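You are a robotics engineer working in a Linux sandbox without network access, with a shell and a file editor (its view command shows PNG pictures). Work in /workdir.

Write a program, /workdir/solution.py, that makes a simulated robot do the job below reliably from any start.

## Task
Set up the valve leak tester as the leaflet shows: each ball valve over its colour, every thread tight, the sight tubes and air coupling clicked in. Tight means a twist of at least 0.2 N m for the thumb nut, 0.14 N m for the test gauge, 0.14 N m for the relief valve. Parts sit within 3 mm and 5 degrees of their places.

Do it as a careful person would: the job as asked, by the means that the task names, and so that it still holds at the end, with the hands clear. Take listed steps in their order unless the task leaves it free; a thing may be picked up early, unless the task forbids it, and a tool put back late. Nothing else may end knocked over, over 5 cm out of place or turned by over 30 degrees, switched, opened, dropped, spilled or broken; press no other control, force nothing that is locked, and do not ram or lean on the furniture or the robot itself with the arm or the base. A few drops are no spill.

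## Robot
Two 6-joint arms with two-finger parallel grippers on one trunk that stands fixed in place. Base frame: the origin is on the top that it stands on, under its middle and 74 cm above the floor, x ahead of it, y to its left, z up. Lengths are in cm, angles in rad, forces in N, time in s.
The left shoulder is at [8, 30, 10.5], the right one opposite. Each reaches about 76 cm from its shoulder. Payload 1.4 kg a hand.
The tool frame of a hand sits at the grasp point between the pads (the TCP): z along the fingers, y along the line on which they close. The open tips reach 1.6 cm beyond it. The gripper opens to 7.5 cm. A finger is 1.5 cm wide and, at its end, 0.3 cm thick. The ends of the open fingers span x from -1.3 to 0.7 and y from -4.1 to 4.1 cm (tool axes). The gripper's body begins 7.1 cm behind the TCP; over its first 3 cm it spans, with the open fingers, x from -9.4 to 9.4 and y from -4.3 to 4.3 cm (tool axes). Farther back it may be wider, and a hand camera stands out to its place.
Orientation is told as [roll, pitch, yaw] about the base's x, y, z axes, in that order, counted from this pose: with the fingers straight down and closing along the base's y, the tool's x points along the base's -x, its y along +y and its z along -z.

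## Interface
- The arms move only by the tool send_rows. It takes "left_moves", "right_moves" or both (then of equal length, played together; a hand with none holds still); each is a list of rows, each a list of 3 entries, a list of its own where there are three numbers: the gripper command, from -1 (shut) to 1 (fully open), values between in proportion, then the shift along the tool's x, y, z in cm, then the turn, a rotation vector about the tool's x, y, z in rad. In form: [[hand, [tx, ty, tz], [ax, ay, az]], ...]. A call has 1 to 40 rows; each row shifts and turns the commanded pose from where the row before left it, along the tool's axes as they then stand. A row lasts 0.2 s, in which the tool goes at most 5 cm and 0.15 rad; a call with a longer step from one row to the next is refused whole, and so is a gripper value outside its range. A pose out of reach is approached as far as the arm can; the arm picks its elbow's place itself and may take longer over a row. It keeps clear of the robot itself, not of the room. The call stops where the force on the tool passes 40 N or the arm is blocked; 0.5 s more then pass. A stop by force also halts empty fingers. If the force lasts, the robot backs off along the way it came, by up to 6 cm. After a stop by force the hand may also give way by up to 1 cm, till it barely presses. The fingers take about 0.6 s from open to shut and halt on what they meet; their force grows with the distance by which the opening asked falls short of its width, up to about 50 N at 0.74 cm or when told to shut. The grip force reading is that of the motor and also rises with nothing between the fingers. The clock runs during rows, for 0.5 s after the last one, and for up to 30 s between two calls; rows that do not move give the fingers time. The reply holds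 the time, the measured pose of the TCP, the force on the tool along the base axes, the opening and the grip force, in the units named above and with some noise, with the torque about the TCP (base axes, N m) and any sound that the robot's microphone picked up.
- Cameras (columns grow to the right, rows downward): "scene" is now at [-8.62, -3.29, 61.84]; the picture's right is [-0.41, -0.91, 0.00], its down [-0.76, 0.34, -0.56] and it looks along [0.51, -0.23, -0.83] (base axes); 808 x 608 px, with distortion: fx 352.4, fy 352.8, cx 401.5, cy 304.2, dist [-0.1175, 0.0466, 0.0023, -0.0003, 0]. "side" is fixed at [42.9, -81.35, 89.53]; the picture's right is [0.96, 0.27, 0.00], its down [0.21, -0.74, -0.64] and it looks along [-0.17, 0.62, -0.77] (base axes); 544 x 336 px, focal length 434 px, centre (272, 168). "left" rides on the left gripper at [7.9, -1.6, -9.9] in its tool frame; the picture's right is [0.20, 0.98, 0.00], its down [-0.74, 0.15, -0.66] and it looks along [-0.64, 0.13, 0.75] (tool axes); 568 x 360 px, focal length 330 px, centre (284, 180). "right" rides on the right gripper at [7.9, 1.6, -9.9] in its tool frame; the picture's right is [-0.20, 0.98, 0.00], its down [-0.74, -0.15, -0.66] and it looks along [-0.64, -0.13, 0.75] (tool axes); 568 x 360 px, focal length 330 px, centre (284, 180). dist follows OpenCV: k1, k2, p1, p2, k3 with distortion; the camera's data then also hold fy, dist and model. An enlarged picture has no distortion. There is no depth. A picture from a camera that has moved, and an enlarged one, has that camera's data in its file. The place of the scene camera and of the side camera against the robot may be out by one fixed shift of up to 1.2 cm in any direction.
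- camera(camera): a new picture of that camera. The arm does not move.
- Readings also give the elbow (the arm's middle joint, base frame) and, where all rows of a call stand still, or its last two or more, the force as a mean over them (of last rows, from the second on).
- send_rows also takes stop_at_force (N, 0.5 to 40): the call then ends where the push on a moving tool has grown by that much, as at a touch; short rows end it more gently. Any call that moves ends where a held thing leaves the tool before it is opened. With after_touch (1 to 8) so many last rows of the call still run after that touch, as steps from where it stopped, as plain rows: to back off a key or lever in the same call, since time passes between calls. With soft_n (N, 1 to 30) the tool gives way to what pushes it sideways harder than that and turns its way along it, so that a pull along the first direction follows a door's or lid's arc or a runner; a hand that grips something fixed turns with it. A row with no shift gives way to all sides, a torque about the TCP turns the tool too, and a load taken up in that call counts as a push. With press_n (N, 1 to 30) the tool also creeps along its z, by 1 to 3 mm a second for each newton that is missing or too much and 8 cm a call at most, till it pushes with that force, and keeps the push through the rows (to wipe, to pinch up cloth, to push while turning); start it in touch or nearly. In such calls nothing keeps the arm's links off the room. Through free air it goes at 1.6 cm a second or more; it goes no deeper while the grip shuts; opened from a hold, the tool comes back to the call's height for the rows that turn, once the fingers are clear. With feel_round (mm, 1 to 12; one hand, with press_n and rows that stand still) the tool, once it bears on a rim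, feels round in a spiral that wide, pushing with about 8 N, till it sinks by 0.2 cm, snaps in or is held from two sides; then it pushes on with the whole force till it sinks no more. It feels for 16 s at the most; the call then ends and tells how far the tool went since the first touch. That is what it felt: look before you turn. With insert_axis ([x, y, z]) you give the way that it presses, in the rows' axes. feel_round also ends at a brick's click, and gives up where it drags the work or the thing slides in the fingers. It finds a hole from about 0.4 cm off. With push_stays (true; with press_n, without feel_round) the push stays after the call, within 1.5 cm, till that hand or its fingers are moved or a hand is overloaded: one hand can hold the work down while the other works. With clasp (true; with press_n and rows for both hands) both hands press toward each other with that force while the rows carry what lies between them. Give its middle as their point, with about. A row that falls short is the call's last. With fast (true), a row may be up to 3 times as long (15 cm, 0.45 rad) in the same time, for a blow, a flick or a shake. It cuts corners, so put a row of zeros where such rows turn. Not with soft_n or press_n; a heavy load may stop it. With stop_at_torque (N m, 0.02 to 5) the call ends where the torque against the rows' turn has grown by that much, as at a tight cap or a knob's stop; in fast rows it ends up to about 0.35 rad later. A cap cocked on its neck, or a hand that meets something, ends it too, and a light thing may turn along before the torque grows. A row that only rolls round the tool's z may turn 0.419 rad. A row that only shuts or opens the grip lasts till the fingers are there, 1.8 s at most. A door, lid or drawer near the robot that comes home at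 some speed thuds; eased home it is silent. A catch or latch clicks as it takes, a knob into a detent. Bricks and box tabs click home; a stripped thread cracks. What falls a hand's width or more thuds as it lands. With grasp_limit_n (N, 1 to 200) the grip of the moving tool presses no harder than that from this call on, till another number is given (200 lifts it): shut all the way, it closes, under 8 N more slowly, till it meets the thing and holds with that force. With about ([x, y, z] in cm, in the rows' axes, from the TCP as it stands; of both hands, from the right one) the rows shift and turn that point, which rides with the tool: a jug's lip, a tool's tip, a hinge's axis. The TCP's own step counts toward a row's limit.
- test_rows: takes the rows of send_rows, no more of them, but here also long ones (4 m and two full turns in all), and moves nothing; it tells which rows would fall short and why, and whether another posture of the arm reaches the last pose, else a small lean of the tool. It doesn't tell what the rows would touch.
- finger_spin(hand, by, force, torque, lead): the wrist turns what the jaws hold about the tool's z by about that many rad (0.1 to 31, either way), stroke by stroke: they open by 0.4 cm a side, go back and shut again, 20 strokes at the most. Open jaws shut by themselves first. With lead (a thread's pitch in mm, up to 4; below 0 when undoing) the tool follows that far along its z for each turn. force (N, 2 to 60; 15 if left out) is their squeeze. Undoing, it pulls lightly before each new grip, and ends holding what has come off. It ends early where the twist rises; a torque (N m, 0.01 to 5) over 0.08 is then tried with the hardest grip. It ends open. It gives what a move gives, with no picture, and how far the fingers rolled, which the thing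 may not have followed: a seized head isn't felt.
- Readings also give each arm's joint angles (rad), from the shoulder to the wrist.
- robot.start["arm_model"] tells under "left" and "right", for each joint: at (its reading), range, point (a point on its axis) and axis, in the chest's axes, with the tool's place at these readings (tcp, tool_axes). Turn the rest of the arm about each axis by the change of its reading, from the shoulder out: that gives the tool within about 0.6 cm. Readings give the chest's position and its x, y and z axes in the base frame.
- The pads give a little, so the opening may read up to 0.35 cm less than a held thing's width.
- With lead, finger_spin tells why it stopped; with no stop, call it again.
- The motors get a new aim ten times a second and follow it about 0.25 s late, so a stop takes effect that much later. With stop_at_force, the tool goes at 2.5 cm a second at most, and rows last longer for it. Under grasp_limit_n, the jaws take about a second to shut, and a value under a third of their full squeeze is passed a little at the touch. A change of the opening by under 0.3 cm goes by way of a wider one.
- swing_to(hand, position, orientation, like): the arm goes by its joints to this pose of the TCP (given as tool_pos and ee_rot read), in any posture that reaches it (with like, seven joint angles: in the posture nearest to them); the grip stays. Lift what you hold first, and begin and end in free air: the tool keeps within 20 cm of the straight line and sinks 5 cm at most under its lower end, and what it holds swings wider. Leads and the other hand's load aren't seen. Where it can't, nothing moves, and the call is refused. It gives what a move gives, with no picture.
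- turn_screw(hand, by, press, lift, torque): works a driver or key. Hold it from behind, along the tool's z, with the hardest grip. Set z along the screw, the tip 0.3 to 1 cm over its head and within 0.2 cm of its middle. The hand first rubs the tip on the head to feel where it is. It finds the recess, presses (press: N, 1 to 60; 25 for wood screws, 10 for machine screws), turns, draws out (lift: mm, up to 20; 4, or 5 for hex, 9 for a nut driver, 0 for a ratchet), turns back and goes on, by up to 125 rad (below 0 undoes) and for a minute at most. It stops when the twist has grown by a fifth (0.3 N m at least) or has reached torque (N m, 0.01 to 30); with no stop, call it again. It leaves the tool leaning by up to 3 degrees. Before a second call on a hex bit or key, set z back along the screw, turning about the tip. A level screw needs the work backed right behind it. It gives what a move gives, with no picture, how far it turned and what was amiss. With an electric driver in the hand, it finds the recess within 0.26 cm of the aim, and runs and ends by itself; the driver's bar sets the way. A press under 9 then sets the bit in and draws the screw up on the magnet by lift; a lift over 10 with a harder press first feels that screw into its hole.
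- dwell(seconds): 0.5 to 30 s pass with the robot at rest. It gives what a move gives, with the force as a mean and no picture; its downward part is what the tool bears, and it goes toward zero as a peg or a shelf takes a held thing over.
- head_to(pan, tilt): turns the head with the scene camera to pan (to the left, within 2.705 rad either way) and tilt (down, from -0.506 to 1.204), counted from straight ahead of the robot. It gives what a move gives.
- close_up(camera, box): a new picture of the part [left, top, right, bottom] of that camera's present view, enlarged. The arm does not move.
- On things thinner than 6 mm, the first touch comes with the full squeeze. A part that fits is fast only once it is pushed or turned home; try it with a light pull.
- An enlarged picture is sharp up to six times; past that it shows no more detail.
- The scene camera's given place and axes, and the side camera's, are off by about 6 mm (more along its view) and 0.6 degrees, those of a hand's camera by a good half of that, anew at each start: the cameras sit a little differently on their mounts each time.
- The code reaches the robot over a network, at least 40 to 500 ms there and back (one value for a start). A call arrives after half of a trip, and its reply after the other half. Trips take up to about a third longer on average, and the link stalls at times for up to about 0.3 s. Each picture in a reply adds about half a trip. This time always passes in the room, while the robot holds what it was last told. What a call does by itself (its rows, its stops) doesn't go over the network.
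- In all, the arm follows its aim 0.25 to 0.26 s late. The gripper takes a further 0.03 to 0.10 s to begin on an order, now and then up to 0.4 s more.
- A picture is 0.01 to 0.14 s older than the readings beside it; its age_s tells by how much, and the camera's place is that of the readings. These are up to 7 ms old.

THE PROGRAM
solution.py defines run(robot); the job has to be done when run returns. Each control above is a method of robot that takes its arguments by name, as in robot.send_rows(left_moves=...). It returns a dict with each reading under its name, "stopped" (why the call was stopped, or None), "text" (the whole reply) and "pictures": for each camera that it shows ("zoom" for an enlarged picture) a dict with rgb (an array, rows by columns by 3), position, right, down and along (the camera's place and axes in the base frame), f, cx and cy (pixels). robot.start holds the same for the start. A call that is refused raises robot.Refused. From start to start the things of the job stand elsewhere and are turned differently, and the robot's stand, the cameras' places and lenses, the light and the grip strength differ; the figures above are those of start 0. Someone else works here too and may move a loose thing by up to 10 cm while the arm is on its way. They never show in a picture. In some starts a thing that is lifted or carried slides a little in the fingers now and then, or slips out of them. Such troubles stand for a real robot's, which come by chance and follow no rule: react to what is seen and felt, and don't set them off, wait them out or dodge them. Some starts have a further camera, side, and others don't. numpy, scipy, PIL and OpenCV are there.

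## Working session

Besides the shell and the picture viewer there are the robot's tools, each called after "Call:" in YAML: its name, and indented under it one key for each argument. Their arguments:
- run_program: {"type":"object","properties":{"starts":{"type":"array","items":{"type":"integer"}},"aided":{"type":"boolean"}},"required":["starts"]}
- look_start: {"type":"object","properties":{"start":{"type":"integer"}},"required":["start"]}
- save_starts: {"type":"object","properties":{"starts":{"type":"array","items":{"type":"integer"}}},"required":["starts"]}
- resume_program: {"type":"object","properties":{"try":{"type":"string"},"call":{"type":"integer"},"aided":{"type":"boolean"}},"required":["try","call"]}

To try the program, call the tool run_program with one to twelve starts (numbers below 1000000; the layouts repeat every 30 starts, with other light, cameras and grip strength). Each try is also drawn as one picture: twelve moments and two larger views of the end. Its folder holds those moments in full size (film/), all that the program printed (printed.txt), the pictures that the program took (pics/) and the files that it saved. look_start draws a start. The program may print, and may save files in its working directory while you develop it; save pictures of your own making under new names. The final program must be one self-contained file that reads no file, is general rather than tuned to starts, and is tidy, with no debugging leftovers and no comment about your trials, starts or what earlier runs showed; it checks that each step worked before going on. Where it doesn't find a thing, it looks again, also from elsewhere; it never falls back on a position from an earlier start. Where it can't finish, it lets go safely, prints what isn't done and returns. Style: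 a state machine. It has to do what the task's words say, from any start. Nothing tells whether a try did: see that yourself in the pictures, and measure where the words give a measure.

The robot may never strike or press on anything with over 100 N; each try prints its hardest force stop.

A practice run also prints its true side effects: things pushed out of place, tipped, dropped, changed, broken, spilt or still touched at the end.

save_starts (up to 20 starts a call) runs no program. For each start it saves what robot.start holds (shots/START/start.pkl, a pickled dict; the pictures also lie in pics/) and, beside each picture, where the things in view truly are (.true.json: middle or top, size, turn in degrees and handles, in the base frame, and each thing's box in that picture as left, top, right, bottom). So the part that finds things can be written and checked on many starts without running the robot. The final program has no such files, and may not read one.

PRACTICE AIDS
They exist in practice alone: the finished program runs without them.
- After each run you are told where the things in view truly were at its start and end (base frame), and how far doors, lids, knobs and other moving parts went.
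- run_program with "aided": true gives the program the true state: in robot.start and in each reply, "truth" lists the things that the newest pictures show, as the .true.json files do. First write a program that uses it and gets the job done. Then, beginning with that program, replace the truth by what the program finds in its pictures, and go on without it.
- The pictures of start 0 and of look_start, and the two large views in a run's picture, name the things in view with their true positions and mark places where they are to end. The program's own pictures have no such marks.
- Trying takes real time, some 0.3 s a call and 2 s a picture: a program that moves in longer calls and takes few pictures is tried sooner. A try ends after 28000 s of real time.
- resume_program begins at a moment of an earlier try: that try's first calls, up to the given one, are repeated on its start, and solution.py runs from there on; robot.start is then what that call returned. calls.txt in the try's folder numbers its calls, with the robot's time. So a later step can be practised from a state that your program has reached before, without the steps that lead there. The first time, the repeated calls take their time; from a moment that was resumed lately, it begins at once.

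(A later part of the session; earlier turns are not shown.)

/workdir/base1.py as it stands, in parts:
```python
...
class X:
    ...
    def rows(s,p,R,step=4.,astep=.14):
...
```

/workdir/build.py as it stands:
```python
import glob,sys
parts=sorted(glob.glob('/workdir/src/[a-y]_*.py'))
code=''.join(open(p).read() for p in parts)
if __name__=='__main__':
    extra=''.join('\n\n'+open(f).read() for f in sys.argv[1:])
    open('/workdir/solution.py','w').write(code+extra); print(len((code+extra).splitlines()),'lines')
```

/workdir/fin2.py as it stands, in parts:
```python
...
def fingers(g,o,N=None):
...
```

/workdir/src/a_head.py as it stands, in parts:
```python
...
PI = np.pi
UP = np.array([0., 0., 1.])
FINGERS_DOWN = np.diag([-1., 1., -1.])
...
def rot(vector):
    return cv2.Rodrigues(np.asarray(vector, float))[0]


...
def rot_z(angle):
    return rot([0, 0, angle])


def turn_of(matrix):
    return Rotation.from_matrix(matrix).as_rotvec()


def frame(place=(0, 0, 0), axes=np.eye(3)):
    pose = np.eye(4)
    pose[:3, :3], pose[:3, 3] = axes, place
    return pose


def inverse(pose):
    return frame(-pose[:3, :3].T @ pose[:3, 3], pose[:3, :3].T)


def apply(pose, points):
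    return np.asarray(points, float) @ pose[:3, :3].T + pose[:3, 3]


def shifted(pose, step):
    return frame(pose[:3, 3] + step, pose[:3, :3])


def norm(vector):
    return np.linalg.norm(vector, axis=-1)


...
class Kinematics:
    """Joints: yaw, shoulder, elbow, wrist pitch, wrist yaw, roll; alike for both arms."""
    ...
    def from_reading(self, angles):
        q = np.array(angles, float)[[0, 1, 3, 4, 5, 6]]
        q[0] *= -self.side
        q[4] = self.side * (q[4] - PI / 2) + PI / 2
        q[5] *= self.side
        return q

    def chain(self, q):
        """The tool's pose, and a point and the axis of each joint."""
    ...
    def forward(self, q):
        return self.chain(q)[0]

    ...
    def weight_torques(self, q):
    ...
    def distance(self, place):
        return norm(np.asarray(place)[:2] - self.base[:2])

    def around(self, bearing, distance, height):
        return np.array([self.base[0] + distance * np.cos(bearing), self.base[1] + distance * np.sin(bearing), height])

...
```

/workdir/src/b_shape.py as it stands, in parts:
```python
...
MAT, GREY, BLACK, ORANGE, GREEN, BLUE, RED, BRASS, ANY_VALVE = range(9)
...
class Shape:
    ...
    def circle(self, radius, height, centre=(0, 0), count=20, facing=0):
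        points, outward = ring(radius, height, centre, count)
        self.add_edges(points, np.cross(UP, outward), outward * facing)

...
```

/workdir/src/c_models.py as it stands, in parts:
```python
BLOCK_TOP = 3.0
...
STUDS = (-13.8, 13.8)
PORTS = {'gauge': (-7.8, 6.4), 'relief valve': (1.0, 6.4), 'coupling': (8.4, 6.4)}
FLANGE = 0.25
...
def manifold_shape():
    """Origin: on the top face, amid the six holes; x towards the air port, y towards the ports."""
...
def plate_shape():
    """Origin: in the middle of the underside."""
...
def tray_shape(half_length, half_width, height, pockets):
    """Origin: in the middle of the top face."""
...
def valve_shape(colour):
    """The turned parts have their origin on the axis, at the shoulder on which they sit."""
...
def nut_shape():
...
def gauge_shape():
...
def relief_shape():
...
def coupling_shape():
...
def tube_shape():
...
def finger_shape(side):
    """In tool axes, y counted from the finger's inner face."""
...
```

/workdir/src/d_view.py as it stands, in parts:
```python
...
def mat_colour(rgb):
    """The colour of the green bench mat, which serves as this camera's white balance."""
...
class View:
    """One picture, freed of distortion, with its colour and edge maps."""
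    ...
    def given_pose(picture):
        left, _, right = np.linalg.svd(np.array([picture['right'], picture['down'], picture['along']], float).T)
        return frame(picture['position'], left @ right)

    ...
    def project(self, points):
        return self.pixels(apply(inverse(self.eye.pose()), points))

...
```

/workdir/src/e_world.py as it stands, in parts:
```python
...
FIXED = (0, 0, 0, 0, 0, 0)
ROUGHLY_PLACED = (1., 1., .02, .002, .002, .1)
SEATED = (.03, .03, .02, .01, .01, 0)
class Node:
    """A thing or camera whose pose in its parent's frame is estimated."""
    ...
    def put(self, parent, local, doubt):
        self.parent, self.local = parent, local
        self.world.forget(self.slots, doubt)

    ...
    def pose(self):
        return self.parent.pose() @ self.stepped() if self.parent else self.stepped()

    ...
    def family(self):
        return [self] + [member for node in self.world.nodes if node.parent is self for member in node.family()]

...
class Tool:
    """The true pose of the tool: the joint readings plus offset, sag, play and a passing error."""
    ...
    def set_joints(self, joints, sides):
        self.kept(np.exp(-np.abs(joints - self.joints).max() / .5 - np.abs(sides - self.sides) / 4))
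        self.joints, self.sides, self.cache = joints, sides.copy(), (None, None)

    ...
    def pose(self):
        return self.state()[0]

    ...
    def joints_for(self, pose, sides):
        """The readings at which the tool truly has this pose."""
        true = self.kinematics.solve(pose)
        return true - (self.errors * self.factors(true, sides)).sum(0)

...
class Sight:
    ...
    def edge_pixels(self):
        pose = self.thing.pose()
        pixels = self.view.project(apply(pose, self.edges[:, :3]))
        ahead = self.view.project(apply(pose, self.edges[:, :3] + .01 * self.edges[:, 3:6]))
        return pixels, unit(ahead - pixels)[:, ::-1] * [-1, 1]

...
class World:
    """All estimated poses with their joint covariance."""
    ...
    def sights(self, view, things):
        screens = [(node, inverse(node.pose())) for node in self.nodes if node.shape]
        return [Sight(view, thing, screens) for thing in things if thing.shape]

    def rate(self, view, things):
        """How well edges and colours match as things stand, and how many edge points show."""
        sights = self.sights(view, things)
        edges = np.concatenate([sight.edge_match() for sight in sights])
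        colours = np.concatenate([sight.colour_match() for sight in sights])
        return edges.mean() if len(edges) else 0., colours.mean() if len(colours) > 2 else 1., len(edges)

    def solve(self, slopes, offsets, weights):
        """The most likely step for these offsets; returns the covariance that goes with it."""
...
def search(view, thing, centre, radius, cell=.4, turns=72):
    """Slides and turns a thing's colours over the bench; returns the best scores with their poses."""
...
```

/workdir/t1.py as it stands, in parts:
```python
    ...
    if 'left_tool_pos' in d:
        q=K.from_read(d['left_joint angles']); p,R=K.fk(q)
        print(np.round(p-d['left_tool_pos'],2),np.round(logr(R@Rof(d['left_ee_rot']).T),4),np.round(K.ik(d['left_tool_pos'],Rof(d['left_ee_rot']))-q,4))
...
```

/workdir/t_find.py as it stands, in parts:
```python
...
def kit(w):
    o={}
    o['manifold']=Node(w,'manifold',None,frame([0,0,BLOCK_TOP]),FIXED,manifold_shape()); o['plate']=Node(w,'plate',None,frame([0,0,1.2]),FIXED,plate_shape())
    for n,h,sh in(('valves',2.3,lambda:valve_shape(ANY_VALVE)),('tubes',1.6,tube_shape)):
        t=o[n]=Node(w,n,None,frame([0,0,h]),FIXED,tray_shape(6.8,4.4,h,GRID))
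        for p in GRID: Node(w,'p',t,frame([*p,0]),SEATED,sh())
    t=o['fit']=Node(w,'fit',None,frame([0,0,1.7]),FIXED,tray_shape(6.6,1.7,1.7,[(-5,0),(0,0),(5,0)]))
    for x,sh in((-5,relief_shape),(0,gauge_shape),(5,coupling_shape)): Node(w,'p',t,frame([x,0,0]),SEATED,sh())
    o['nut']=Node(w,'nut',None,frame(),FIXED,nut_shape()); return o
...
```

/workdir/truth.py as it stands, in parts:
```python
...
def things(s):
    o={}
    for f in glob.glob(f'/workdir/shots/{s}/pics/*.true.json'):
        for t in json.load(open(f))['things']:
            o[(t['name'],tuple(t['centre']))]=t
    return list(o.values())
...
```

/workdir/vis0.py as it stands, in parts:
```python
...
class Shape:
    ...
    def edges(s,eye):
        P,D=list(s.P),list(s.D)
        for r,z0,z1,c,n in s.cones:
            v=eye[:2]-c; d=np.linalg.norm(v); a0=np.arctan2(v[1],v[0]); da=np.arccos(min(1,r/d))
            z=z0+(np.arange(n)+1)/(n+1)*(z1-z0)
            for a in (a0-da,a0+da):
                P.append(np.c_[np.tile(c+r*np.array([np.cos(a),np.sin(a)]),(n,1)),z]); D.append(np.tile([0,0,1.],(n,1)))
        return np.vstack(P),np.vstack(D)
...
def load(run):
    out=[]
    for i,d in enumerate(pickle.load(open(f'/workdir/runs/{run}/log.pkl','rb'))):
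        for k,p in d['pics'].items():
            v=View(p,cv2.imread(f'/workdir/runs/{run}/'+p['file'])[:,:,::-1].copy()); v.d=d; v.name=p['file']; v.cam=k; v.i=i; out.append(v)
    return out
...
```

Call:
run_program:
  starts: [3]

```text
start 3: the program ran to its end; ended at 31 s after 55 calls; force stops 0; side effects: none; picture: runs/007_start3/film.png
truly, at the start (base frame, cm): ball valve middle [7.8, 58.0, 2.3], turned -164.0 degrees; ball valve middle [10.9, 63.7, 2.3], turned -164.0 degrees; ball valve middle [13.5, 54.8, 2.3], turned -164.0 degrees; ball valve middle [6.5, 62.4, 2.3], turned -164.0 degrees; ball valve middle [12.2, 59.3, 2.3], turned -164.0 degrees; ball valve middle [9.1, 53.5, 2.3], turned -164.0 degrees; clamp plate middle [32.8, 31.4, 1.8], turned -101.0 degrees; thumb nut middle [31.3, 64.9, 0.8], turned 141.0 degrees; thumb nut middle [34.1, 53.0, 0.8], turned -171.0 degrees; sight tube middle [13.0, 8.1, 3.8], turned 156.0 degrees; sight tube middle [11.1, 3.9, 3.8], turned 156.0 degrees; sight tube middle [9.3, -0.3, 3.8], turned 156.0 degrees; sight tube middle [17.2, 6.2, 3.8], turned 156.0 degrees; sight tube middle [15.4, 2.0, 3.8], turned 156.0 degrees; sight tube middle [13.5, -2.2, 3.8], turned 156.0 degrees; test gauge middle [32.5, 7.1, 2.6], turned -83.0 degrees
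truly, at the end (base frame, cm): ball valve middle [7.8, 58.0, 2.3], turned -164.0 degrees; ball valve middle [10.9, 63.7, 2.3], turned -164.0 degrees; ball valve middle [13.5, 54.8, 2.3], turned -164.0 degrees; ball valve middle [6.5, 62.4, 2.3], turned -164.0 degrees; ball valve middle [12.2, 59.3, 2.3], turned -164.0 degrees; ball valve middle [9.1, 53.5, 2.3], turned -164.0 degrees; clamp plate middle [32.8, 31.4, 1.8], turned -101.0 degrees; thumb nut middle [31.3, 64.9, 0.8], turned 141.0 degrees; thumb nut middle [34.1, 53.0, 0.8], turned -171.0 degrees; sight tube middle [13.0, 8.1, 3.8], turned 156.0 degrees; sight tube middle [11.1, 3.9, 3.8], turned 156.0 degrees; sight tube middle [9.3, -0.3, 3.8], turned 156.0 degrees; sight tube middle [17.2, 6.2, 3.8], turned 156.0 degrees; sight tube middle [15.4, 2.0, 3.8], turned 156.0 degrees; sight tube middle [13.5, -2.2, 3.8], turned 156.0 degrees; test gauge middle [32.5, 7.1, 2.6], turned -83.0 degrees
1.4 
left hand would fall short: row 15, 16, 17, 18, 19, 20, 21, 22, 23, 24, 25, 26, 27, 28, 29, 30, 31, 32, 33, 34, 35 (row 15: the arm would meet the robot's body; short by 0.5 cm and 0.0 rad; no clear posture reaches the last pose from here; it does with the tool turned by [0.367, 0.367, 0.0] rad about the base axes)
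dict_keys(['stopped', 'left hand would fall short', 'pictures'])
```

```bash
cd /workdir; python3 - <<'E'
import pickle,re,numpy as np
o=pickle.load(open('runs/007_start3/self.pkl','rb')); tab={}
for g,z,tilt,yaw,t in o:
    m=re.search(r'row (\d+): ([^;]*);',t); tab.setdefault((z,tilt),[]).append(f"{np.degrees(yaw):.0f}:{22-.5*(int(m.group(1))-2):.1f}{'' if 'body' in m.group(2) else '*'+m.group(2)[:25]}" if m else t[:30])
for k,v in tab.items(): print(k,v)
E
```

```text
(4.5, 0) ['-115:14.5', '-90:13.0', '-60:12.0', '-30:15.0', '0:15.5', '30:8.5', '60:12.0', '90:13.0', '115:14.5']
(4.5, -0.25) ['-115:14.5', '-90:12.5', '-60:10.5', '-30:12.5', '0:12.0', '30:7.0', '60:10.5', '90:13.0', '115:14.5']
(4.5, 0.25) ['-115:14.0', '-90:13.0', '-60:13.0', '-30:16.5', '0:18.5', '30:10.5', '60:13.0', '90:13.0', '115:14.0']
(9, 0) ['-115:13.0', '-90:11.5', '-60:11.0', '-30:10.0', '0:11.5', '30:8.5', '60:11.0', '90:11.5', '115:13.0']
(9, -0.25) ['-115:13.5', '-90:11.5', '-60:10.5', '-30:9.5', '0:9.0', '30:8.5', '60:10.5', '90:11.5', '115:13.5']
(9, 0.25) ['-115:12.0', '-90:12.0', '-60:11.5', '-30:13.5', '0:15.5', '30:9.0', '60:11.5', '90:12.0', '115:12.0']
```

```bash
cd /workdir; cat > exp_self.py <<'E'
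import pickle
def run(robot):
    K=Kinematics('left'); out=[]
    T0=K.pose(K.around(0,24,12)); r=robot.swing_to(hand='left',position=list(T0[:3,3]),orientation=list(Rotation.from_matrix(T0[:3,:3]@FINGERS_DOWN).as_euler('xyz')))
    def row(A,B,g): D=inverse(A)@B; return [g,list(D[:3,3]),list(turn_of(D[:3,:3]))]
    def test(P,g,tag):
        P=[T0]+P
        try: t=robot.test_rows(left_moves=[row(a,b,g) for a,b in zip(P,P[1:])])['text']
        except robot.Refused as e: t='REFUSED '+str(e)
        out.append((tag,g,P[1:],t))
    for z in (3,5.5,8,11,15):
        for tilt in (0,-.3,.3,-.6,.6):
            for yaw in np.radians([-110,-85,-60,-40,-20,0,20,40,60,85,110]):
                if abs(tilt)>.5 and z>9: continue
                test([K.pose(K.around(0,d,z),yaw,tilt) for d in np.arange(24,4.9,-.5)],-.2,('base',z,tilt,yaw))
    for z in (3,9):
        for yaw in np.radians([-110,-85,-60,-30,0,30,60,85,110]):
            for b in (-1.77,-1.5):
                test([K.pose(K.around(b,d,z),yaw,0) for d in np.arange(16,32,.5)],-.2,('post',z,b,yaw))
    pickle.dump(out,open('self.pkl','wb'))
E
python3 build.py exp_self.py
```

```text
821 lines
```

Call:
run_program:
  starts: [3]
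  aided: true

```text
start 3: the program ran to its end; ended at 145 s after 268 calls; force stops 0; side effects: none; picture: runs/008_start3/film.png
truly, at the start (base frame, cm): ball valve middle [7.8, 58.0, 2.3], turned -164.0 degrees; ball valve middle [10.9, 63.7, 2.3], turned -164.0 degrees; ball valve middle [13.5, 54.8, 2.3], turned -164.0 degrees; ball valve middle [6.5, 62.4, 2.3], turned -164.0 degrees; ball valve middle [12.2, 59.3, 2.3], turned -164.0 degrees; ball valve middle [9.1, 53.5, 2.3], turned -164.0 degrees; clamp plate middle [32.8, 31.4, 1.8], turned -101.0 degrees; thumb nut middle [31.3, 64.9, 0.8], turned 141.0 degrees; thumb nut middle [34.1, 53.0, 0.8], turned -171.0 degrees; sight tube middle [13.0, 8.1, 3.8], turned 156.0 degrees; sight tube middle [11.1, 3.9, 3.8], turned 156.0 degrees; sight tube middle [9.3, -0.3, 3.8], turned 156.0 degrees; sight tube middle [17.2, 6.2, 3.8], turned 156.0 degrees; sight tube middle [15.4, 2.0, 3.8], turned 156.0 degrees; sight tube middle [13.5, -2.2, 3.8], turned 156.0 degrees; test gauge middle [32.5, 7.1, 2.6], turned -83.0 degrees
truly, at the end (base frame, cm): ball valve middle [7.8, 58.0, 2.3], turned -164.0 degrees; ball valve middle [10.9, 63.7, 2.3], turned -164.0 degrees; ball valve middle [13.5, 54.8, 2.3], turned -164.0 degrees; ball valve middle [6.5, 62.4, 2.3], turned -164.0 degrees; ball valve middle [12.2, 59.3, 2.3], turned -164.0 degrees; ball valve middle [9.1, 53.5, 2.3], turned -164.0 degrees; clamp plate middle [32.8, 31.4, 1.8], turned -101.0 degrees; thumb nut middle [31.3, 64.9, 0.8], turned 141.0 degrees; thumb nut middle [34.1, 53.0, 0.8], turned -171.0 degrees; sight tube middle [13.0, 8.1, 3.8], turned 156.0 degrees; sight tube middle [11.1, 3.9, 3.8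], turned 156.0 degrees; sight tube middle [9.3, -0.3, 3.8], turned 156.0 degrees; sight tube middle [17.2, 6.2, 3.8], turned 156.0 degrees; sight tube middle [15.4, 2.0, 3.8], turned 156.0 degrees; sight tube middle [13.5, -2.2, 3.8], turned 156.0 degrees; test gauge middle [32.5, 7.1, 2.6], turned -83.0 degrees
```

```bash
cd /workdir; cat > t_self.py <<'E'
import build; exec(build.code); import pickle,re
from scipy.optimize import least_squares
np.set_printoptions(suppress=True,linewidth=200)
o=pickle.load(open('runs/008_start3/self.pkl','rb')); K=Kinematics('left'); tab={}; D=[]
for tag,g,P,t in o:
    m=re.search(r'row (\d+): ([^;]*);',t)
    if not m: s='--'
    else:
        i=int(m.group(1))-1; s=f"{K.distance(P[i][:3,3]):4.1f}{' ' if 'body' in m.group(2) else '*'}"
        if 'body' in m.group(2) and i>0: D.append((tag,frame((P[i][:3,3]+P[i-1][:3,3])/2,P[i][:3,:3])))
    tab.setdefault(tag[:3],[]).append(s)
for k,v in tab.items(): print(k,' '.join(v))
print(set(re.search(r'row (\d+): ([^;]*);',t).group(2) for *_,t in o if 'row ' in t))
pickle.dump(D,open('tmp/selfD.pkl','wb'))
E
python3 t_self.py
```

```text
('base', 3, 0) 13.5  12.5  11.5  13.0  15.5  15.5  11.0   9.0  11.5  12.5  13.5 
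('base', 3, -0.3) 13.5  12.0   9.5  12.0  12.5  12.0   9.0   6.5   9.0  12.0  13.0 
('base', 3, 0.3) 13.5  13.0  12.5  14.0  19.0  19.0  14.5  11.0  13.0  13.0  13.0 
('base', 3, -0.6) 13.5  10.5   9.5   9.5   9.5   8.5   7.0   6.5   7.5  10.5  13.0 
('base', 3, 0.6) 24.0* 12.5  13.0  14.0  19.5  20.0  15.5  12.5  13.5  12.5  24.0*
('base', 5.5, 0) 13.5  12.5  11.5  12.0  14.5  14.5   9.0   9.0  11.5  12.5  13.5 
('base', 5.5, -0.3) 13.5  12.0  10.0  10.5  11.0  10.5   7.0   7.5  10.0  12.0  13.5 
('base', 5.5, 0.3) 12.5  12.5  13.0  13.0  18.0  18.5  13.0  11.0  12.5  12.5  12.5 
('base', 5.5, -0.6) 13.5  11.0   8.5   9.0   9.0  24.0*  6.0   7.5   8.5  11.0  13.0 
('base', 5.5, 0.6) 24.0* 12.5  13.5  12.5  20.5  21.0  16.0  12.5  13.5  12.5  24.0*
('base', 8, 0) 12.5  11.5  11.0   9.5  12.0  12.0   7.0   9.0  11.0  11.5  12.5 
('base', 8, -0.3) 13.0  11.0  10.0   8.5   9.5   9.5   6.5   8.5  10.0  11.0  13.0 
('base', 8, 0.3) 11.5  12.0  12.0  10.0  16.5  17.0   8.0  10.0  11.5  12.0  11.5 
('base', 8, -0.6) 12.5  11.0   9.5  24.0* 24.0* 24.0* 24.0* 24.0*  9.5  11.0  13.0 
('base', 8, 0.6) 24.0* 12.0  13.0  12.5  20.0  21.0  14.5  11.5  12.5  12.0  24.0*
('base', 11, 0) 11.0  10.5  10.0   9.0   8.5   9.0   7.0   9.0  10.0  10.5  11.0 
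('base', 11, -0.3) 11.5  10.0  10.0   9.5   8.0   7.5   7.5   9.5  10.0  10.0  11.5 
('base', 11, 0.3) 12.0* 10.5  10.0   9.0  12.0  12.5   6.5   8.5  10.0  10.5  12.0*
('base', 15, 0) 14.5* 13.0* 11.0* 10.0*  9.5*  9.5*  9.5* 10.0* 11.0* 13.0* 15.0*
('base', 15, -0.3) 14.0* 15.5* 24.0* 24.0* 24.0* 24.0* 24.0* 24.0* 24.0* 15.5* 14.0*
('base', 15, 0.3) 24.0* 14.5* 10.0*  7.5*  6.5*  6.0*  6.5*  7.5* 10.0* 14.5* 23.5*
('post', 3, -1.77) 16.0  16.0  16.0  16.0  16.0  16.0  16.0  16.0  16.0 
('post', 3, -1.5) 16.0  16.0  16.0  16.0  16.0  24.0  25.0  16.0  16.0 
('post', 9, -1.77) 16.0  16.0  18.5  17.0  20.0  18.5  23.0  23.5  23.5 
('post', 9, -1.5) 16.0* 21.5  24.5  22.5  -- -- -- 27.0  --Traceback (most recent call last):
  File "/workdir/t_self.py", line 13, in <module>
    print(set(re.search(r'row (\d+): ([^;]*);',t).group(2) for *_,t in o if 'row ' in t))
          ~~~^^^^^^^^^^^^^^^^^^^^^^^^^^^^^^^^^^^^^^^^^^^^^^^^^^^^^^^^^^^^^^^^^^^^^^^^^^^
  File "/workdir/t_self.py", line 13, in <genexpr>
    print(set(re.search(r'row (\d+): ([^;]*);',t).group(2) for *_,t in o if 'row ' in t))
              ^^^^^^^^^^^^^^^^^^^^^^^^^^^^^^^^^^^^^^^^^
AttributeError: 'NoneType' object has no attribute 'group'
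```

```bash
cd /workdir; sed -i '$d' t_self.py; sed -i '$d' t_self.py; cat >> t_self.py <<'E'
B=[(tag,T) for tag,T in D if tag[0]=='base']
def boxd(P,lo,hi): d=np.maximum(lo-P,P-hi); return norm(d.clip(0))+np.minimum(d.max(-1),0)
def gap(x,T,full=False):
    _,pts,_=K.chain(K.solve(T)); Ti=inverse(T)
    a=np.array([[6,30,z] for z in np.linspace(0,x[9],6)]); b=pts[1]+np.linspace(0,1,10)[:,None]*(pts[2]-pts[1])
    P=apply(Ti,np.vstack([a,b])); r=np.r_[[x[8]]*6,[x[10]]*10]
    g=[(boxd(P,np.array([x[0],-x[2],-12]),np.array([x[1],x[2],x[3]]))-r).min(),(norm(P-x[4:7])-r-x[7]).min()]
    return g if full else min(g)
x0=np.array([-8.7,-.1,9.4,-7.1,9,-1.6,-11,2,4,8,3]); sd=np.array([1,1,1,1,2,1,2,2,2,3,2])
s=least_squares(lambda x:np.r_[[gap(x,T)/.25 for _,T in B],(x-x0)/sd],x0,loss='soft_l1'); print(np.round(s.x,2)); r=np.array([gap(s.x,T) for _,T in B]); print(r.std(),np.round(np.percentile(r,[0,5,50,95,100]),2))
print([(t[1],t[2],round(np.degrees(t[3])),round(x,1)) for (t,_),x in zip(B,r) if abs(x)>.7])
for tag,T in D:
    if tag[0]=='post' and K.distance(T[:3,3])>16.5:
        x=s.x; P=apply(inverse(T),np.array([[0,0,2],[0,0,5],[0,0,8],[-1,0,12],[-2.5,0,16],[-4,0,20],[-6,0,25],[-8,0,30]])); print(tag[1:3],round(np.degrees(tag[3])),np.round(boxd(P,np.array([x[0],-x[2],-12]),np.array([x[1],x[2],x[3]])),1))
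E
python3 t_self.py | tail -20
```

```text
('post', 3, -1.77) 16.0  16.0  16.0  16.0  16.0  16.0  16.0  16.0  16.0 
('post', 3, -1.5) 16.0  16.0  16.0  16.0  16.0  24.0  25.0  16.0  16.0 
('post', 9, -1.77) 16.0  16.0  18.5  17.0  20.0  18.5  23.0  23.5  23.5 
('post', 9, -1.5) 16.0* 21.5  24.5  22.5  -- -- -- 27.0  --
[ -8.7    0.14   5.37  -3.9    7.79  -1.88 -11.91   1.07   4.     8.     5.31]
0.495266788753086 [-2.18 -0.75  0.02  0.86  2.21]
[(3, 0.3, 40, np.float64(-0.8)), (3, 0.6, -60, np.float64(-1.1)), (3, 0.6, -40, np.float64(-1.0)), (3, 0.6, 40, np.float64(-2.2)), (5.5, -0.3, 20, np.float64(-0.8)), (5.5, 0.3, 0, np.float64(0.9)), (5.5, -0.6, 20, np.float64(-0.8)), (5.5, -0.6, 40, np.float64(1.0)), (5.5, 0.6, -40, np.float64(-0.8)), (5.5, 0.6, 40, np.float64(-0.8)), (8, -0.3, -85, np.float64(-0.7)), (8, -0.3, 85, np.float64(-0.7)), (8, 0.3, -110, np.float64(-0.8)), (8, 0.3, 0, np.float64(0.8)), (8, 0.3, 110, np.float64(-0.8)), (11, 0, -40, np.float64(0.9)), (11, 0, -20, np.float64(-0.7)), (11, 0, 20, np.float64(0.9)), (11, 0, 40, np.float64(1.5)), (11, -0.3, -60, np.float64(0.9)), (11, -0.3, -40, np.float64(0.9)), (11, -0.3, 20, np.float64(1.2)), (11, -0.3, 40, np.float64(2.2)), (11, -0.3, 60, np.float64(0.9)), (11, 0.3, -40, np.float64(0.7))]
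(3, -1.5) 30 [ 6.7  4.9  4.5  5.4  6.7  9.4 14.  19. ]
(3, -1.5) 60 [ 7.2  5.6  5.3  6.3  7.9 10.6 15.1 20. ]
(9, -1.5) -85 [11.1  8.2  5.4  2.4  3.1  4.3  7.3 12.1]
(9, -1.77) -60 [12.1  9.5  7.3  5.1  4.6  4.3  6.1 10.7]
(9, -1.5) -60 [10.9  8.   5.   2.   3.   4.3  7.1 11.8]
(9, -1.77) -30 [11.5  8.7  6.1  4.1  4.9  5.9  8.3 12.4]
(9, -1.5) -30 [11.   8.1  5.2  2.3  2.7  3.8  6.8 11.6]
(9, -1.77) 0 [11.1  8.2  5.3  2.5  2.6  2.9  5.2 10. ]
(9, -1.77) 30 [11.1  8.2  5.4  2.6  3.4  4.6  7.6 12.3]
(9, -1.77) 60 [11.   8.   5.1  2.2  3.1  4.   6.7 11.4]
(9, -1.77) 85 [11.1  8.1  5.3  2.4  3.1  4.3  7.3 12.1]
(9, -1.5) 85 [13.3 11.   9.1  8.7 10.2 11.7 14.3 18.1]
(9, -1.77) 110 [11.3  8.4  5.6  3.7  4.9  6.3  9.2 13.6]
```

```bash
cd /workdir; cat > t_self2.py <<'E'
import build; exec(build.code); import pickle,re
from scipy.optimize import least_squares
np.set_printoptions(suppress=True,linewidth=200)
o=pickle.load(open('runs/008_start3/self.pkl','rb')); K=Kinematics('left'); B=[]
for tag,g,P,t in o:
    m=re.search(r'row (\d+): ([^;]*);',t)
    if m and 'body' in m.group(2) and int(m.group(1))>1 and tag[0]=='base': i=int(m.group(1))-1; T=frame((P[i][:3,3]+P[i-1][:3,3])/2,P[i][:3,:3]); B.append((tag,inverse(T),K.chain(K.solve(T))[1]))
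def boxd(P,lo,hi): d=np.maximum(np.array(lo)-P,P-hi); return norm(d.clip(0))+np.minimum(d.max(-1),0)
def gap(x,Ti,pts):
    a=np.array([[6+x[11],30,z] for z in np.linspace(0,x[9],6)]); b=pts[1]+np.linspace(0,1,10)[:,None]*(pts[2]-pts[1])
    P=apply(Ti,np.vstack([a,b])); r=np.r_[[x[8]]*6,[x[10]]*10]
    return min((boxd(P,[x[0],-x[2],x[12]],[x[1],x[2],x[3]])-r).min(),(norm(P-x[4:7])-r-x[7]).min(),(boxd(P,[-4.8,-4,-7],[.7,4,-3])-r).min())
x0=np.array([-8.7,-.1,9.4,-7.1,9,-1.6,-11,2,3.5,8,2.5,0,-11]); sd=np.array([1,1,.5,.3,2,1,2,1,1,3,1,1,1]); rng=np.random.default_rng(0); best=None
for k in range(5):
    s=least_squares(lambda x:np.r_[[gap(x,a,b)/.25 for _,a,b in B],(x-x0)/sd],x0+rng.normal(size=13)*sd*.5*(k>0),loss='soft_l1',max_nfev=25); r=np.array([gap(s.x,a,b) for _,a,b in B]); print(round(s.cost),np.round(s.x,1),round(r.std(),2),np.round(np.percentile(r,[0,5,50,95,100]),2))
E
time python3 t_self2.py
```

```text
145 [ -8.7   0.1   5.6  -5.7   7.7  -1.9 -12.    1.1   3.5   8.    5.4   0.   -7. ] 0.41 [-1.16 -0.69  0.01  0.67  1.51]
145 [ -8.7   0.    5.6  -5.7   7.7  -1.9 -12.    1.1   3.5   8.    5.4  -0.   -7.1] 0.41 [-1.18 -0.69  0.    0.66  1.5 ]
145 [ -8.7   0.1   5.6  -5.7   7.7  -1.9 -12.    1.1   3.5   8.    5.4  -0.   -7. ] 0.41 [-1.17 -0.69  0.    0.67  1.51]
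134 [ -8.7   0.1   5.8  -5.7   7.7  -1.9 -12.    1.3   5.2  14.2   5.1   0.2  -7.1] 0.39 [-1.01 -0.55  0.01  0.64  1.71]
145 [ -8.7   0.1   5.6  -5.7   7.7  -1.9 -12.    1.1   3.5   8.    5.4   0.   -7. ] 0.41 [-1.16 -0.69  0.01  0.67  1.51]
real	0m22.124s
user	0m22.061s
sys	0m0.129s
```

```bash
cd /workdir; cat > src/f_arm.py <<'E'


# ---------------------------------------------------------------- the arm

FULL_OPENING = 7.5
FINGERTIP = 1.78
POST = np.array([(0, 0, 2, 5.5), (0, 0, 8, 5.2), (-1, 0, 13, 3), (-2.5, 0, 17, 3), (-4, 0, 21, 3), (-6, 0, 25, 3)])


class Setback(Exception):
    """A step did not work; the state machine decides what to do about it."""


def box_distance(points, low, high):
    outside = np.maximum(np.array(low) - points, points - np.array(high))
    return norm(outside.clip(0)) + outside.max(-1).clip(None, 0)


def between(start, end, share):
    turn = turn_of(start[:3, :3].T @ end[:3, :3])
    return frame(start[:3, 3] + share * (end[:3, 3] - start[:3, 3]), start[:3, :3] @ rot(share * turn))


class Arm:
    """Moves the true tool pose.  Each joint is led by the amount that friction makes it lag."""
    JOINT_MARGIN = .05

    def __init__(self, robot, hand, world):
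        self.robot, self.hand, self.kinematics = robot, hand, Kinematics(hand)
        self.reading = robot.start
        self.joints = self.kinematics.from_reading(self.read('joint angles'))
        self.given_mount = inverse(self.kinematics.forward(self.joints)) @ View.given_pose(robot.start['pictures'][hand])
        self.tool = Tool(world, self.kinematics, self.joints)
        self.camera = Node(world, 'hand camera', self.tool, self.given_mount, (.3, .3, .3, .005, .005, .005))
        self.fingers = {side: Node(world, 'finger', self.tool, frame(), FIXED, finger_shape(side)) for side in (-1, 1)}
        self.lag, self.sides = np.zeros(6), np.zeros(6)
        self.lag_scale = np.ones((2, 6))
        self.aim, self.aim_known = self.joints, False
        self.width, self.rows, self.last_leg = FULL_OPENING, [], np.zeros(6)
        self.take(robot.start)

    def read(self, name):
        return self.reading[f'{self.hand}_{name}']

    def take(self, reply):
        """Takes over the readings of a reply."""
        self.reading = reply
        self.joints = self.kinematics.from_reading(self.read('joint angles'))
        self.tool.set_joints(self.joints, self.sides)
        for side, finger in self.fingers.items():
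            finger.put(self.tool, frame([0, side * self.read('opening') / 2, 0]), (0, .03, 0, 0, 0, 0))
        if self.aim_known:
            self.lag = self.aim - self.joints
        else:
            self.aim = self.joints + self.lag
        self.planned = self.pose()
        return reply

    def pose(self):
        return self.tool.pose()

    def reaches(self, pose, margin=JOINT_MARGIN):
        return self.kinematics.margin(self.tool.joints_for(pose, np.zeros(6))) > margin

    def leaned(self, pose):
        """The pose, with the fingers leaning outward as little as brings it within reach."""
        bearing = self.kinematics.bearing(pose[:3, 3])
        for lean in np.arange(0, 1.2, .025):
            candidate = frame(pose[:3, 3], rot(-lean * rot_z(bearing)[:, 1]) @ pose[:3, :3])
            if self.reaches(candidate):
                return candidate
        raise Setback('a place is out of reach')

    def body_gap(self, pose, opening, balls):
        """The least distance of the gripper's body and camera from these balls."""
        points, half = apply(inverse(pose), balls[:, :3]), 3.2 + .83 * opening
        body = box_distance(points, (-8.7, -half, -12), (.1, half, -5.7))
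        camera = norm(points - [7.7, -1.9 * self.kinematics.side, -12]) - 1.3
        return (np.minimum(body, camera) - balls[:, 3]).min()

    def robot_gap(self, pose, opening):
        base, shoulder, elbow = self.kinematics.chain(self.tool.joints_for(pose, np.zeros(6)))[1][:3]
        own = np.vstack([np.linspace(base * [1, 1, 0], base + 3.7 * UP, 6), np.linspace(shoulder, elbow, 10)])
        return self.body_gap(pose, opening, np.vstack([np.c_[own, np.full(len(own), 5.15)], POST]))

    def finger_gap(self, pose, opening, points):
        points = apply(inverse(pose), points)
        return min(((points - [0, side * opening / 2, 0]) @ planes[:, :3].T + planes[:, 3]).max(1).min()
                   for side, finger in self.fingers.items() for planes in finger.shape.blocks)

    def usual_lag(self, joints):
        return np.array([6, 4 + 1.6 * abs(self.kinematics.weight_torques(joints)[1]), 14, 9, 6, 9]) / 1000

    def row(self, shift=(0, 0, 0), turn=(0, 0, 0)):
        return [float(2 * self.width / FULL_OPENING - 1), [float(x) for x in shift], [float(x) for x in turn]]

    def plan(self, poses, speed=1.):
        """Queues the rows of one leg through these poses, starting and ending softly."""
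        if not self.aim_known:
            self.regain_aim()
        stations, sides = [self.joints], self.sides
        for pose in poses:
            sides = np.clip(sides + (self.tool.joints_for(pose, sides) - stations[-1]) / .004, -1, 1)
            stations.append(self.tool.joints_for(pose, sides))
        stations = np.array(stations)
        if min(self.kinematics.margin(joints) for joints in stations[1:]) < 0:
            raise Setback('a place is out of reach')
        lengths = [0.]
        for start, end in zip(stations, stations[1:]):
            _, origins, axes = self.kinematics.chain((start + end) / 2)
            tool = self.kinematics.forward((start + end) / 2)[:3, 3]
            shift, turn = (end - start) @ np.cross(axes, tool - origins), (end - start) @ axes
            lengths.append(lengths[-1] + max(norm(shift) / 3.8, norm(turn) / .13, np.abs(end - start).max() / .16, 1e-6))
        count = 2
        while True:
            steps = speed * np.minimum(np.minimum(np.arange(1, count + 1) / 2.5, (np.arange(count, 0, -1) / 4) ** 1.5), 1)
            if steps.sum() >= lengths[-1]:
                break
            count += 1
        for length in np.cumsum(steps) / steps.sum() * lengths[-1]:
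            self.step_to(np.array([np.interp(length, lengths, column) for column in stations.T]))
        self.sides, self.last_leg, self.planned = sides, stations[-1] - stations[-2], poses[-1]

    def step_to(self, joints):
        change = joints - self.joints
        most = self.usual_lag(joints) * self.lag_scale[(change > 0).astype(int), range(6)]
        wanted = np.sign(change) * most - self.lag
        self.lag = self.lag + wanted * np.clip(20 * np.abs(change) / (np.abs(wanted) + 1e-9), 0, 1)
        start, end = self.kinematics.forward(self.aim), self.kinematics.forward(joints + self.lag)
        whole = inverse(start) @ end
        count = int(max(norm(whole[:3, 3]) / 4.9, norm(turn_of(whole[:3, :3])) / .147)) + 1
        for index in range(count):
            part = inverse(between(start, end, index / count)) @ between(start, end, (index + 1) / count)
            self.rows.append(self.row(part[:3, 3], turn_of(part[:3, :3])))
        self.joints, self.aim = joints, joints + self.lag

    def plan_line(self, pose, speed=1., lean=False):
        count = int(norm(pose[:3, 3] - self.planned[:3, 3]) / 1.5) + 1
        poses = [between(self.planned, pose, (index + 1) / count) for index in range(count)]
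        self.plan([self.leaned(step) for step in poses] if lean else poses, speed)

    def send(self, **options):
        """Plays the queued rows and learns how far each joint lagged."""
        rows, self.rows = self.rows + [self.row()], []
        for first in range(0, len(rows), 40):
            reply = self.robot.send_rows(**{f'{self.hand}_moves': rows[first:first + 40]}, **options)
            if reply['stopped'] or any('out of reach' in key for key in reply):
                self.aim_known = False
                self.take(reply)
                return False
        self.take(reply)
        if self.aim_known:
            for joint in np.flatnonzero(np.abs(self.last_leg) > .004):
                way = int(self.last_leg[joint] > 0)
                seen = self.lag[joint] * (2 * way - 1) / self.usual_lag(self.joints)[joint]
                self.lag_scale[way, joint] += .4 * (np.clip(seen, .2, 2.2) - self.lag_scale[way, joint])
        self.last_leg = np.zeros(6)
        return True

    def go(self):
        if not self.send():
            raise Setback('the arm was stopped on its way')

    def regain_aim(self):
        """After a touch the commanded pose is unknown; a swing to where the arm stands sets it anew."""
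        self.aim = np.clip(self.joints + self.lag, Kinematics.LOW + .01, Kinematics.HIGH - .01)
        pose = self.kinematics.forward(self.aim)
        angles = Rotation.from_matrix(pose[:3, :3] @ FINGERS_DOWN).as_euler('xyz')
        reply = self.robot.swing_to(hand=self.hand, position=pose[:3, 3].tolist(), orientation=angles.tolist())
        self.aim_known = True
        self.take(reply)

    def miss(self, pose, point=(0, 0, FINGERTIP)):
        return apply(self.pose(), point) - apply(pose, point)

    def settle(self, pose, tolerance=.08, point=(0, 0, FINGERTIP)):
        """Corrects until a point of the tool is where the pose puts it."""
        for _ in range(3):
            if norm(self.miss(pose, point) * [1, 1, .5]) < tolerance:
                break
            self.plan([pose], .15)
            self.go()

    def set_width(self, width, **options):
        self.width, self.rows = width, []
        reply = self.robot.send_rows(**{f'{self.hand}_moves': [self.row()]}, **options)
        self.aim_known &= not reply['stopped']
        self.take(reply)
        return self.read('opening')

    def press(self, force, count, **options):
        """Lets the robot push straight down with a force for a number of rows."""
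        down = self.pose()[:3, :3].T @ -UP
        reply = self.robot.send_rows(**{f'{self.hand}_moves': [self.row()] * count}, press_n=force,
                                     insert_axis=down.tolist(), **options)
        self.aim_known = False
        return self.take(reply)
E
cat > src/g_job.py <<'E'


# ---------------------------------------------------------------- the job

POCKETS = [(x, y) for x in (-4.6, 0, 4.6) for y in (-2.3, 2.3)]


class Kind:
    """How a kind of part is held: heights are counted from its shoulder."""

    def __init__(self, width, tips, top, spigot, spare=.7):
        self.width, self.tips, self.top, self.spigot = width, tips, top, spigot
        self.opening = width + 2 * spare


KINDS = {'valve': Kind(1.3, .55, 1.7, 1.7), 'plate': Kind(4.4, .15, 1.2, 0), 'nut': Kind(2.66, .45, 1.5, 0),
         'gauge': Kind(4.2, 1.1, 2.8, 1.1), 'relief valve': Kind(2.6, 1.3, 3.05, 1.1),
         'coupling': Kind(1.7, .7, 2.45, 1.1), 'tube': Kind(2.05, 2.9, 5.3, 1., .55)}


class Job:
    def __init__(self, robot):
        self.robot, self.world = robot, World()
        self.mats = {}
        self.scene_camera = Node(self.world, 'scene camera', None, frame(), FIXED)
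        self.scene_given = None
        self.tall = None
        self.arm = None
        self.held = None

    # ------------------------------------------------------------ looking

    def view_of(self, camera, picture, whole=True):
        if whole and camera not in self.mats:
            colour = mat_colour(picture['rgb'])
            if colour is not None:
                self.mats[camera] = colour
        given = View.given_pose(picture)
        if camera == 'scene':
            if self.scene_given is None or np.abs(given - self.scene_given).max() > .02:
                self.scene_given = given
                self.scene_camera.put(None, given, (.8, .8, 1., .01, .01, .01))
            eye = self.scene_camera
        else:
            self.arm.tool.set_joints(self.arm.kinematics.solve(given @ inverse(self.arm.given_mount)), self.arm.sides)
            eye = self.arm.camera
        return View(picture, self.mats.get(camera, self.mats['scene']), eye)

    def look(self, camera=None):
        camera = camera or self.arm.hand
        return self.view_of(camera, self.robot.camera(camera=camera)['pictures'][camera])

    def look_closer(self, view, centre, size):
        """An enlarged picture of what lies within a size around a point."""
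        camera = 'scene' if view.eye is self.scene_camera else self.arm.hand
        depth = apply(inverse(view.eye.pose()), centre)[2]
        half = np.minimum(view.size / view.size[0] * max(size * view.focal / depth, view.size[0] / 6), view.size) / 2
        middle = np.clip(view.project(centre), half, view.size - half)
        box = [int(value) for value in (*(middle - half), *(middle + half))]
        return self.view_of(camera, self.robot.close_up(camera=camera, box=box)['pictures']['zoom'], whole=False)

    def new_thing(self, name, shape, height):
        return Node(self.world, name, None, frame([0, 0, height]) @ frame([-200, 0, 0]), FIXED, shape)

    def new_tray(self, name, half_size, height, pockets, parts):
        tray = self.new_thing(name, tray_shape(*half_size, height, pockets), height)
        for pocket, (kind, shape) in zip(pockets, parts):
            Node(self.world, kind, tray, frame([*pocket, 0]), SEATED, shape)
        return tray

    def spot(self, view, thing, centre, radius, others=()):
        """Searches a view for a loose thing and confirms it by its edges."""
        before, small = thing.local, thing.name == 'nut'
        for score, pose in search(view, thing, centre, radius, .3 if small else .4, 1 if small else 72):
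            if score < .45:
                break
            if any(norm(other.place()[:2] - pose[:2, 3]) < 2 for other in others):
                continue
            size = 2.6 * norm(thing.shape.spots[:, :2]).max() + 7
            close = self.look_closer(view, pose[:3, 3], size) if view.eye is self.scene_camera else view
            ways = [pose, pose @ frame(axes=rot_z(PI))] if thing.name == 'manifold' else [pose]
            matches = []
            for way in ways:
                thing.put(None, way, ROUGHLY_PLACED)
                matches.append(self.world.fit(close, thing.family(), keep=False) if len(ways) > 1 else 1)
            thing.put(None, ways[np.argmax(matches)], ROUGHLY_PLACED)
            if self.world.fit(close, thing.family(), .6):
                return True
        thing.put(None, before, ROUGHLY_PLACED)
        return False

    # ------------------------------------------------------------ moving

    def obstacle_points(self, skip=()):
        return np.vstack([apply(node.pose(), node.shape.edges[:, :3]) for node in self.world.nodes
                          if node.shape and node.parent is not self.arm.tool and node not in skip])

    def travel(self, pose, width=None, speed=1.):
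        """Up, across at a height that clears everything on the way, and down."""
        arm, kinematics = self.arm, self.arm.kinematics
        start = arm.planned
        ends = [(kinematics.bearing(end[:3, 3]), kinematics.distance(end[:3, 3])) for end in (start, pose)]
        track = np.array([kinematics.around(*polar, 0) for polar in np.linspace(*ends, 20)])
        points = self.obstacle_points()
        near = norm(points[:, None, :2] - track[:, :2]).min(1) < 6
        hanging = apply(inverse(start), apply(self.held.pose(), [0, 0, -KINDS[self.held.name].spigot]))[2] if self.held else 0
        height = points[near, 2].max(initial=2) + 1.5 + max(hanging, FINGERTIP)
        if start[2, 3] < height - .3:
            arm.plan_line(shifted(start, (height - start[2, 3]) * UP), speed, lean=True)
        arm.width = arm.width if width is None else width
        over = arm.leaned(shifted(pose, max(height - pose[2, 3], 0) * UP))
        arm.plan(self.way_across(arm.planned, over), speed)
        if over[2, 3] > pose[2, 3] + .01:
            arm.plan([arm.leaned(between(shifted(pose, (over[2, 3] - pose[2, 3]) * UP), pose, share))
                      for share in (.25, .5, .75)] + [pose], .7 * speed)
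        arm.go()

    def way_across(self, start, end):
        """Poses on a curve round the arm's base, moved in or out where the hand would near the robot."""
        arm, kinematics = self.arm, self.arm.kinematics
        first, last = kinematics.solve(start), kinematics.solve(end)
        count = int(np.abs(last - first).max() / .15) + 1
        poses = []
        for share in np.arange(1, count) / count:
            pose = kinematics.forward(first + share * (last - first))
            pose[2, 3] = start[2, 3] + share * (end[2, 3] - start[2, 3])
            outward = rot_z(kinematics.bearing(pose[:3, 3]))[:, 0]
            options = [arm.leaned(shifted(pose, step * outward)) for step in (0,)]
            poses.append(options[0])
        return poses + [end]

    def awkwardness(self, pose, opening, points):
        """A cost for standing here: high near the robot, near other things and near the joints' ends."""
        arm = self.arm
        margin = arm.kinematics.margin(arm.tool.joints_for(pose, np.zeros(6)))
        if margin < arm.JOINT_MARGIN + .01:
            return np.inf
        cost = 10 * max(.2 - margin, 0) + 4 * max(2.5 - arm.robot_gap(pose, opening), 0) ** 2
        points = points[norm(points[:, :2] - pose[:2, 3]) < 14]
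        if len(points):
            cost += 20 * max(.6 - arm.finger_gap(pose, opening, points), 0)
            cost += 5 * max(1.5 - arm.body_gap(pose, opening, np.c_[points, np.zeros(len(points))]), 0)
        return cost

    def best_pose(self, place, tilt, opening, points, rise, yaws=np.radians(np.arange(-110, 111, 10))):
        """The cheapest tool pose at a place from which it can also rise straight up."""
        options = []
        for yaw in yaws:
            pose = self.arm.kinematics.pose(place, yaw, tilt)
            cost = self.awkwardness(pose, opening, points) + .4 * abs(yaw)
            if cost < np.inf:
                cost += .5 * self.awkwardness(shifted(pose, rise * UP), opening, points)
            options.append((cost, pose))
        return min(options, key=lambda option: option[0])

    # ------------------------------------------------------------ states

    def survey(self):
        world = self.world
        view = self.view_of('scene', self.robot.start['pictures']['scene'])
        self.manifold = self.new_thing('manifold', manifold_shape(), BLOCK_TOP)
        self.plate = self.new_thing('plate', plate_shape(), 1.2)
        self.valve_tray = self.new_tray('valve tray', (6.8, 4.4), 2.3, POCKETS, [('valve', valve_shape(ANY_VALVE))] * 6)
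        self.tube_tray = self.new_tray('tube tray', (6.8, 4.4), 1.6, POCKETS, [('tube', tube_shape())] * 6)
        self.fitting_tray = self.new_tray('fitting tray', (6.6, 1.7), 1.7, [(-5, 0), (0, 0), (5, 0)], [
            ('relief valve', relief_shape()), ('gauge', gauge_shape()), ('coupling', coupling_shape())])
        self.nuts = [self.new_thing('nut', nut_shape(), 0) for _ in STUDS]
        place = search(view, self.manifold, (30, 0), 55, .6, 36)[0][1][:3, 3]
        self.arm = arm = Arm(self.robot, 'left' if place[1] > 0 else 'right', world)
        kinematics = arm.kinematics
        missing = [self.manifold, self.plate, self.valve_tray, self.tube_tray, self.fitting_tray, *self.nuts]
        arm.plan([kinematics.pose(kinematics.around(kinematics.bearing(arm.pose()[:3, 3]), 24, 14))])
        for turn in (1, -1):
            arm.plan([kinematics.pose(kinematics.around(kinematics.bearing(place) + turn * kinematics.side, 20, 14))])
            arm.go()
            view = self.look('scene')
            taken = [*self.nuts, *self.fitting_tray.family()]
            missing = [thing for thing in missing if not self.spot(
                view, thing, kinematics.base[:2] + [20, 0], 50, [other for other in taken if other is not thing] if thing in self.nuts else ())]
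            if not missing:
                break
        print('missing', [thing.name for thing in missing])

    def calibrate(self):
        arm, kinematics, world = self.arm, self.arm.kinematics, self.world
        manifold = self.manifold.pose()
        points = self.obstacle_points()
        for x, yaw, height, width in ((0, 0, 14, 7.5), (-7, 1.3, 10, 4.5), (7, -1.3, 10, 2.), (0, 0, 9, 3.)):
            target = apply(manifold, [x, 2, 0])
            options = []
            for turn in yaw + np.linspace(-.7, .7, 8):
                pose = kinematics.pose(target, turn)
                pose = shifted(pose, pose[:3, 0] * (height - 8) * .5 + (height - target[2]) * UP)
                options.append((self.awkwardness(pose, width, points) + abs(turn - yaw), pose))
            self.travel(min(options, key=lambda option: option[0])[1], width)
            view = self.look()
            world.fit(view, list(arm.fingers.values()))
            world.fit(view, [self.manifold])
            world.fit(view, [self.plate])
E
cat > dev.py <<'E'
# ---- development wrapper: logging, overlays, checkpoints
import pickle, os, sys, time, json
np.set_printoptions(suppress=True,linewidth=220,precision=3)
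LOG=open('log.txt','a'); STATE={'n':0,'job':None,'calls':0,'truth':[]}
def note(*a):
    j=STATE['job']; LOG.write(f"[{STATE['calls']} {j.arm.reading['clock'] if j and j.arm else 0:.0f}] "+' '.join(f'{x:.3f}' if isinstance(x,(float,np.floating)) else str(x) for x in a)+'\n'); LOG.flush()
class Spy:
    def __init__(s,r): s._r=r; s.start=r.start; s.Refused=r.Refused; STATE['truth']=r.start.get('truth',[])
    def __getattr__(s,k):
        f=getattr(s._r,k)
        def g(**a):
            r=f(**a); STATE['calls']+=1
            if r.get('truth'): STATE['truth']=r['truth']
            if k not in('camera','close_up'):
                h=STATE['job'].arm.hand; rows=a.get(h+'_moves',[])
                extra=[l for l in r['text'].split('\n') if l and not any(l.startswith(p) for p in ('clock','left_','right_','chest','head'))]
                note(' ',k,len(rows) or '',{x:(np.round(y,2).tolist() if isinstance(y,list) else y) for x,y in a.items() if x not in('left_moves','right_moves','hand','position','orientation')} or '','t',r.get('clock'),'F',r.get(h+'_contact_force'),'M',r.get(h+'_moment'),'o',r.get(h+'_opening'),r.get(h+'_gripper_force'),*extra)
            return r
        return g
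_fit=World.fit
def fit(self,view,things,least=.55,keep=True):
    before=[apply(inverse(view.eye.pose()),t.place()) for t in things[:1]]; t0=time.process_time()
    q=_fit(self,view,things,least,keep); r=self.rate(view,things)
    d=view.eye.pose()[:3,:3]@(apply(inverse(view.eye.pose()),things[0].place())-before[0])
    note('fit',getattr(view,'no',''),things[0].name,len(things),round(q,2),'rate',np.round(r,2),'moved',np.round(d,2),f'{time.process_time()-t0:.1f}s')
    if not hasattr(view,'over'): view.over=cv2.resize(view.rgb[:,:,::-1],None,fx=2,fy=2,interpolation=cv2.INTER_CUBIC)
    if keep:
        for s in self.sights(view,things):
            for p in s.edge_pixels()[0]: cv2.circle(view.over,tuple(np.round(((p+.5)*2-.5)*16).astype(int)),12,(0,255,255) if q else (0,0,255),-1,cv2.LINE_AA,4)
        cv2.imwrite(f'v{view.no:03d}.jpg',view.over)
    return q
World.fit=fit
_view=View.__init__
def vinit(self,*a): _view(self,*a); self.no=STATE['n']; STATE['n']+=1
View.__init__=vinit
_send=Arm.send
def send(self,**o):
    goal=self.planned; ok=_send(self,**o); note('   miss',np.round(self.miss(goal),2),'deg',np.round(np.degrees(turn_of(self.pose()[:3,:3]@goal[:3,:3].T)),1),'lag',(self.lag*1000).round().astype(int),'at',np.round(self.pose()[:3,3],1)); return ok
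Arm.send=send
def vs_truth(job):
    names={'valve':'ball valve','plate':'clamp plate','nut':'thumb nut','gauge':'test gauge','relief valve':'relief valve','tube':'sight tube'}; o=[]
    for n in job.world.nodes:
        c=[np.array([*t['centre'][:2],t['foot_top_z'][1]]) for t in STATE['truth'] if t['name']==names.get(n.name)]
        if c:
            p=apply(n.pose(),[0,0,KINDS[n.name].top]); d=min((p-x for x in c),key=norm)
            if norm(d)<2.5: o.append(f'{n.name[:5]}{np.round(d,1).tolist()}')
    note('vs truth',*o)
class _P(pickle.Pickler):
    def persistent_id(s,o):
        if isinstance(o,Spy): return 'robot'
        if isinstance(o,type) and globals().get(o.__name__) is o and o.__module__==__name__: return 'class '+o.__name__
def save(job,tag):
    _P(open(f"ck_{STATE['calls']}_{tag}.pkl",'wb')).dump((job,STATE['n'],STATE['calls'])); note('checkpoint',tag)
def restore(robot,path):
    u=pickle.Unpickler(open(path,'rb')); u.persistent_load=lambda k: robot if k=='robot' else globals()[k[6:]]
    job,STATE['n'],STATE['calls']=u.load(); STATE['job']=job; return job
E
cat > exp1.py <<'E'
def run(robot):
    robot=Spy(robot); job=STATE['job']=Job(robot); job.survey(); vs_truth(job); save(job,'survey'); job.calibrate(); vs_truth(job)
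    note('errors',(job.arm.tool.errors*1000).round().astype(int).tolist(),'mount',job.arm.camera.local[:3,3]-job.arm.given_mount[:3,3],'M',job.manifold.place()); save(job,'cal')
E
python3 build.py dev.py exp1.py
```

```text
1258 lines
```

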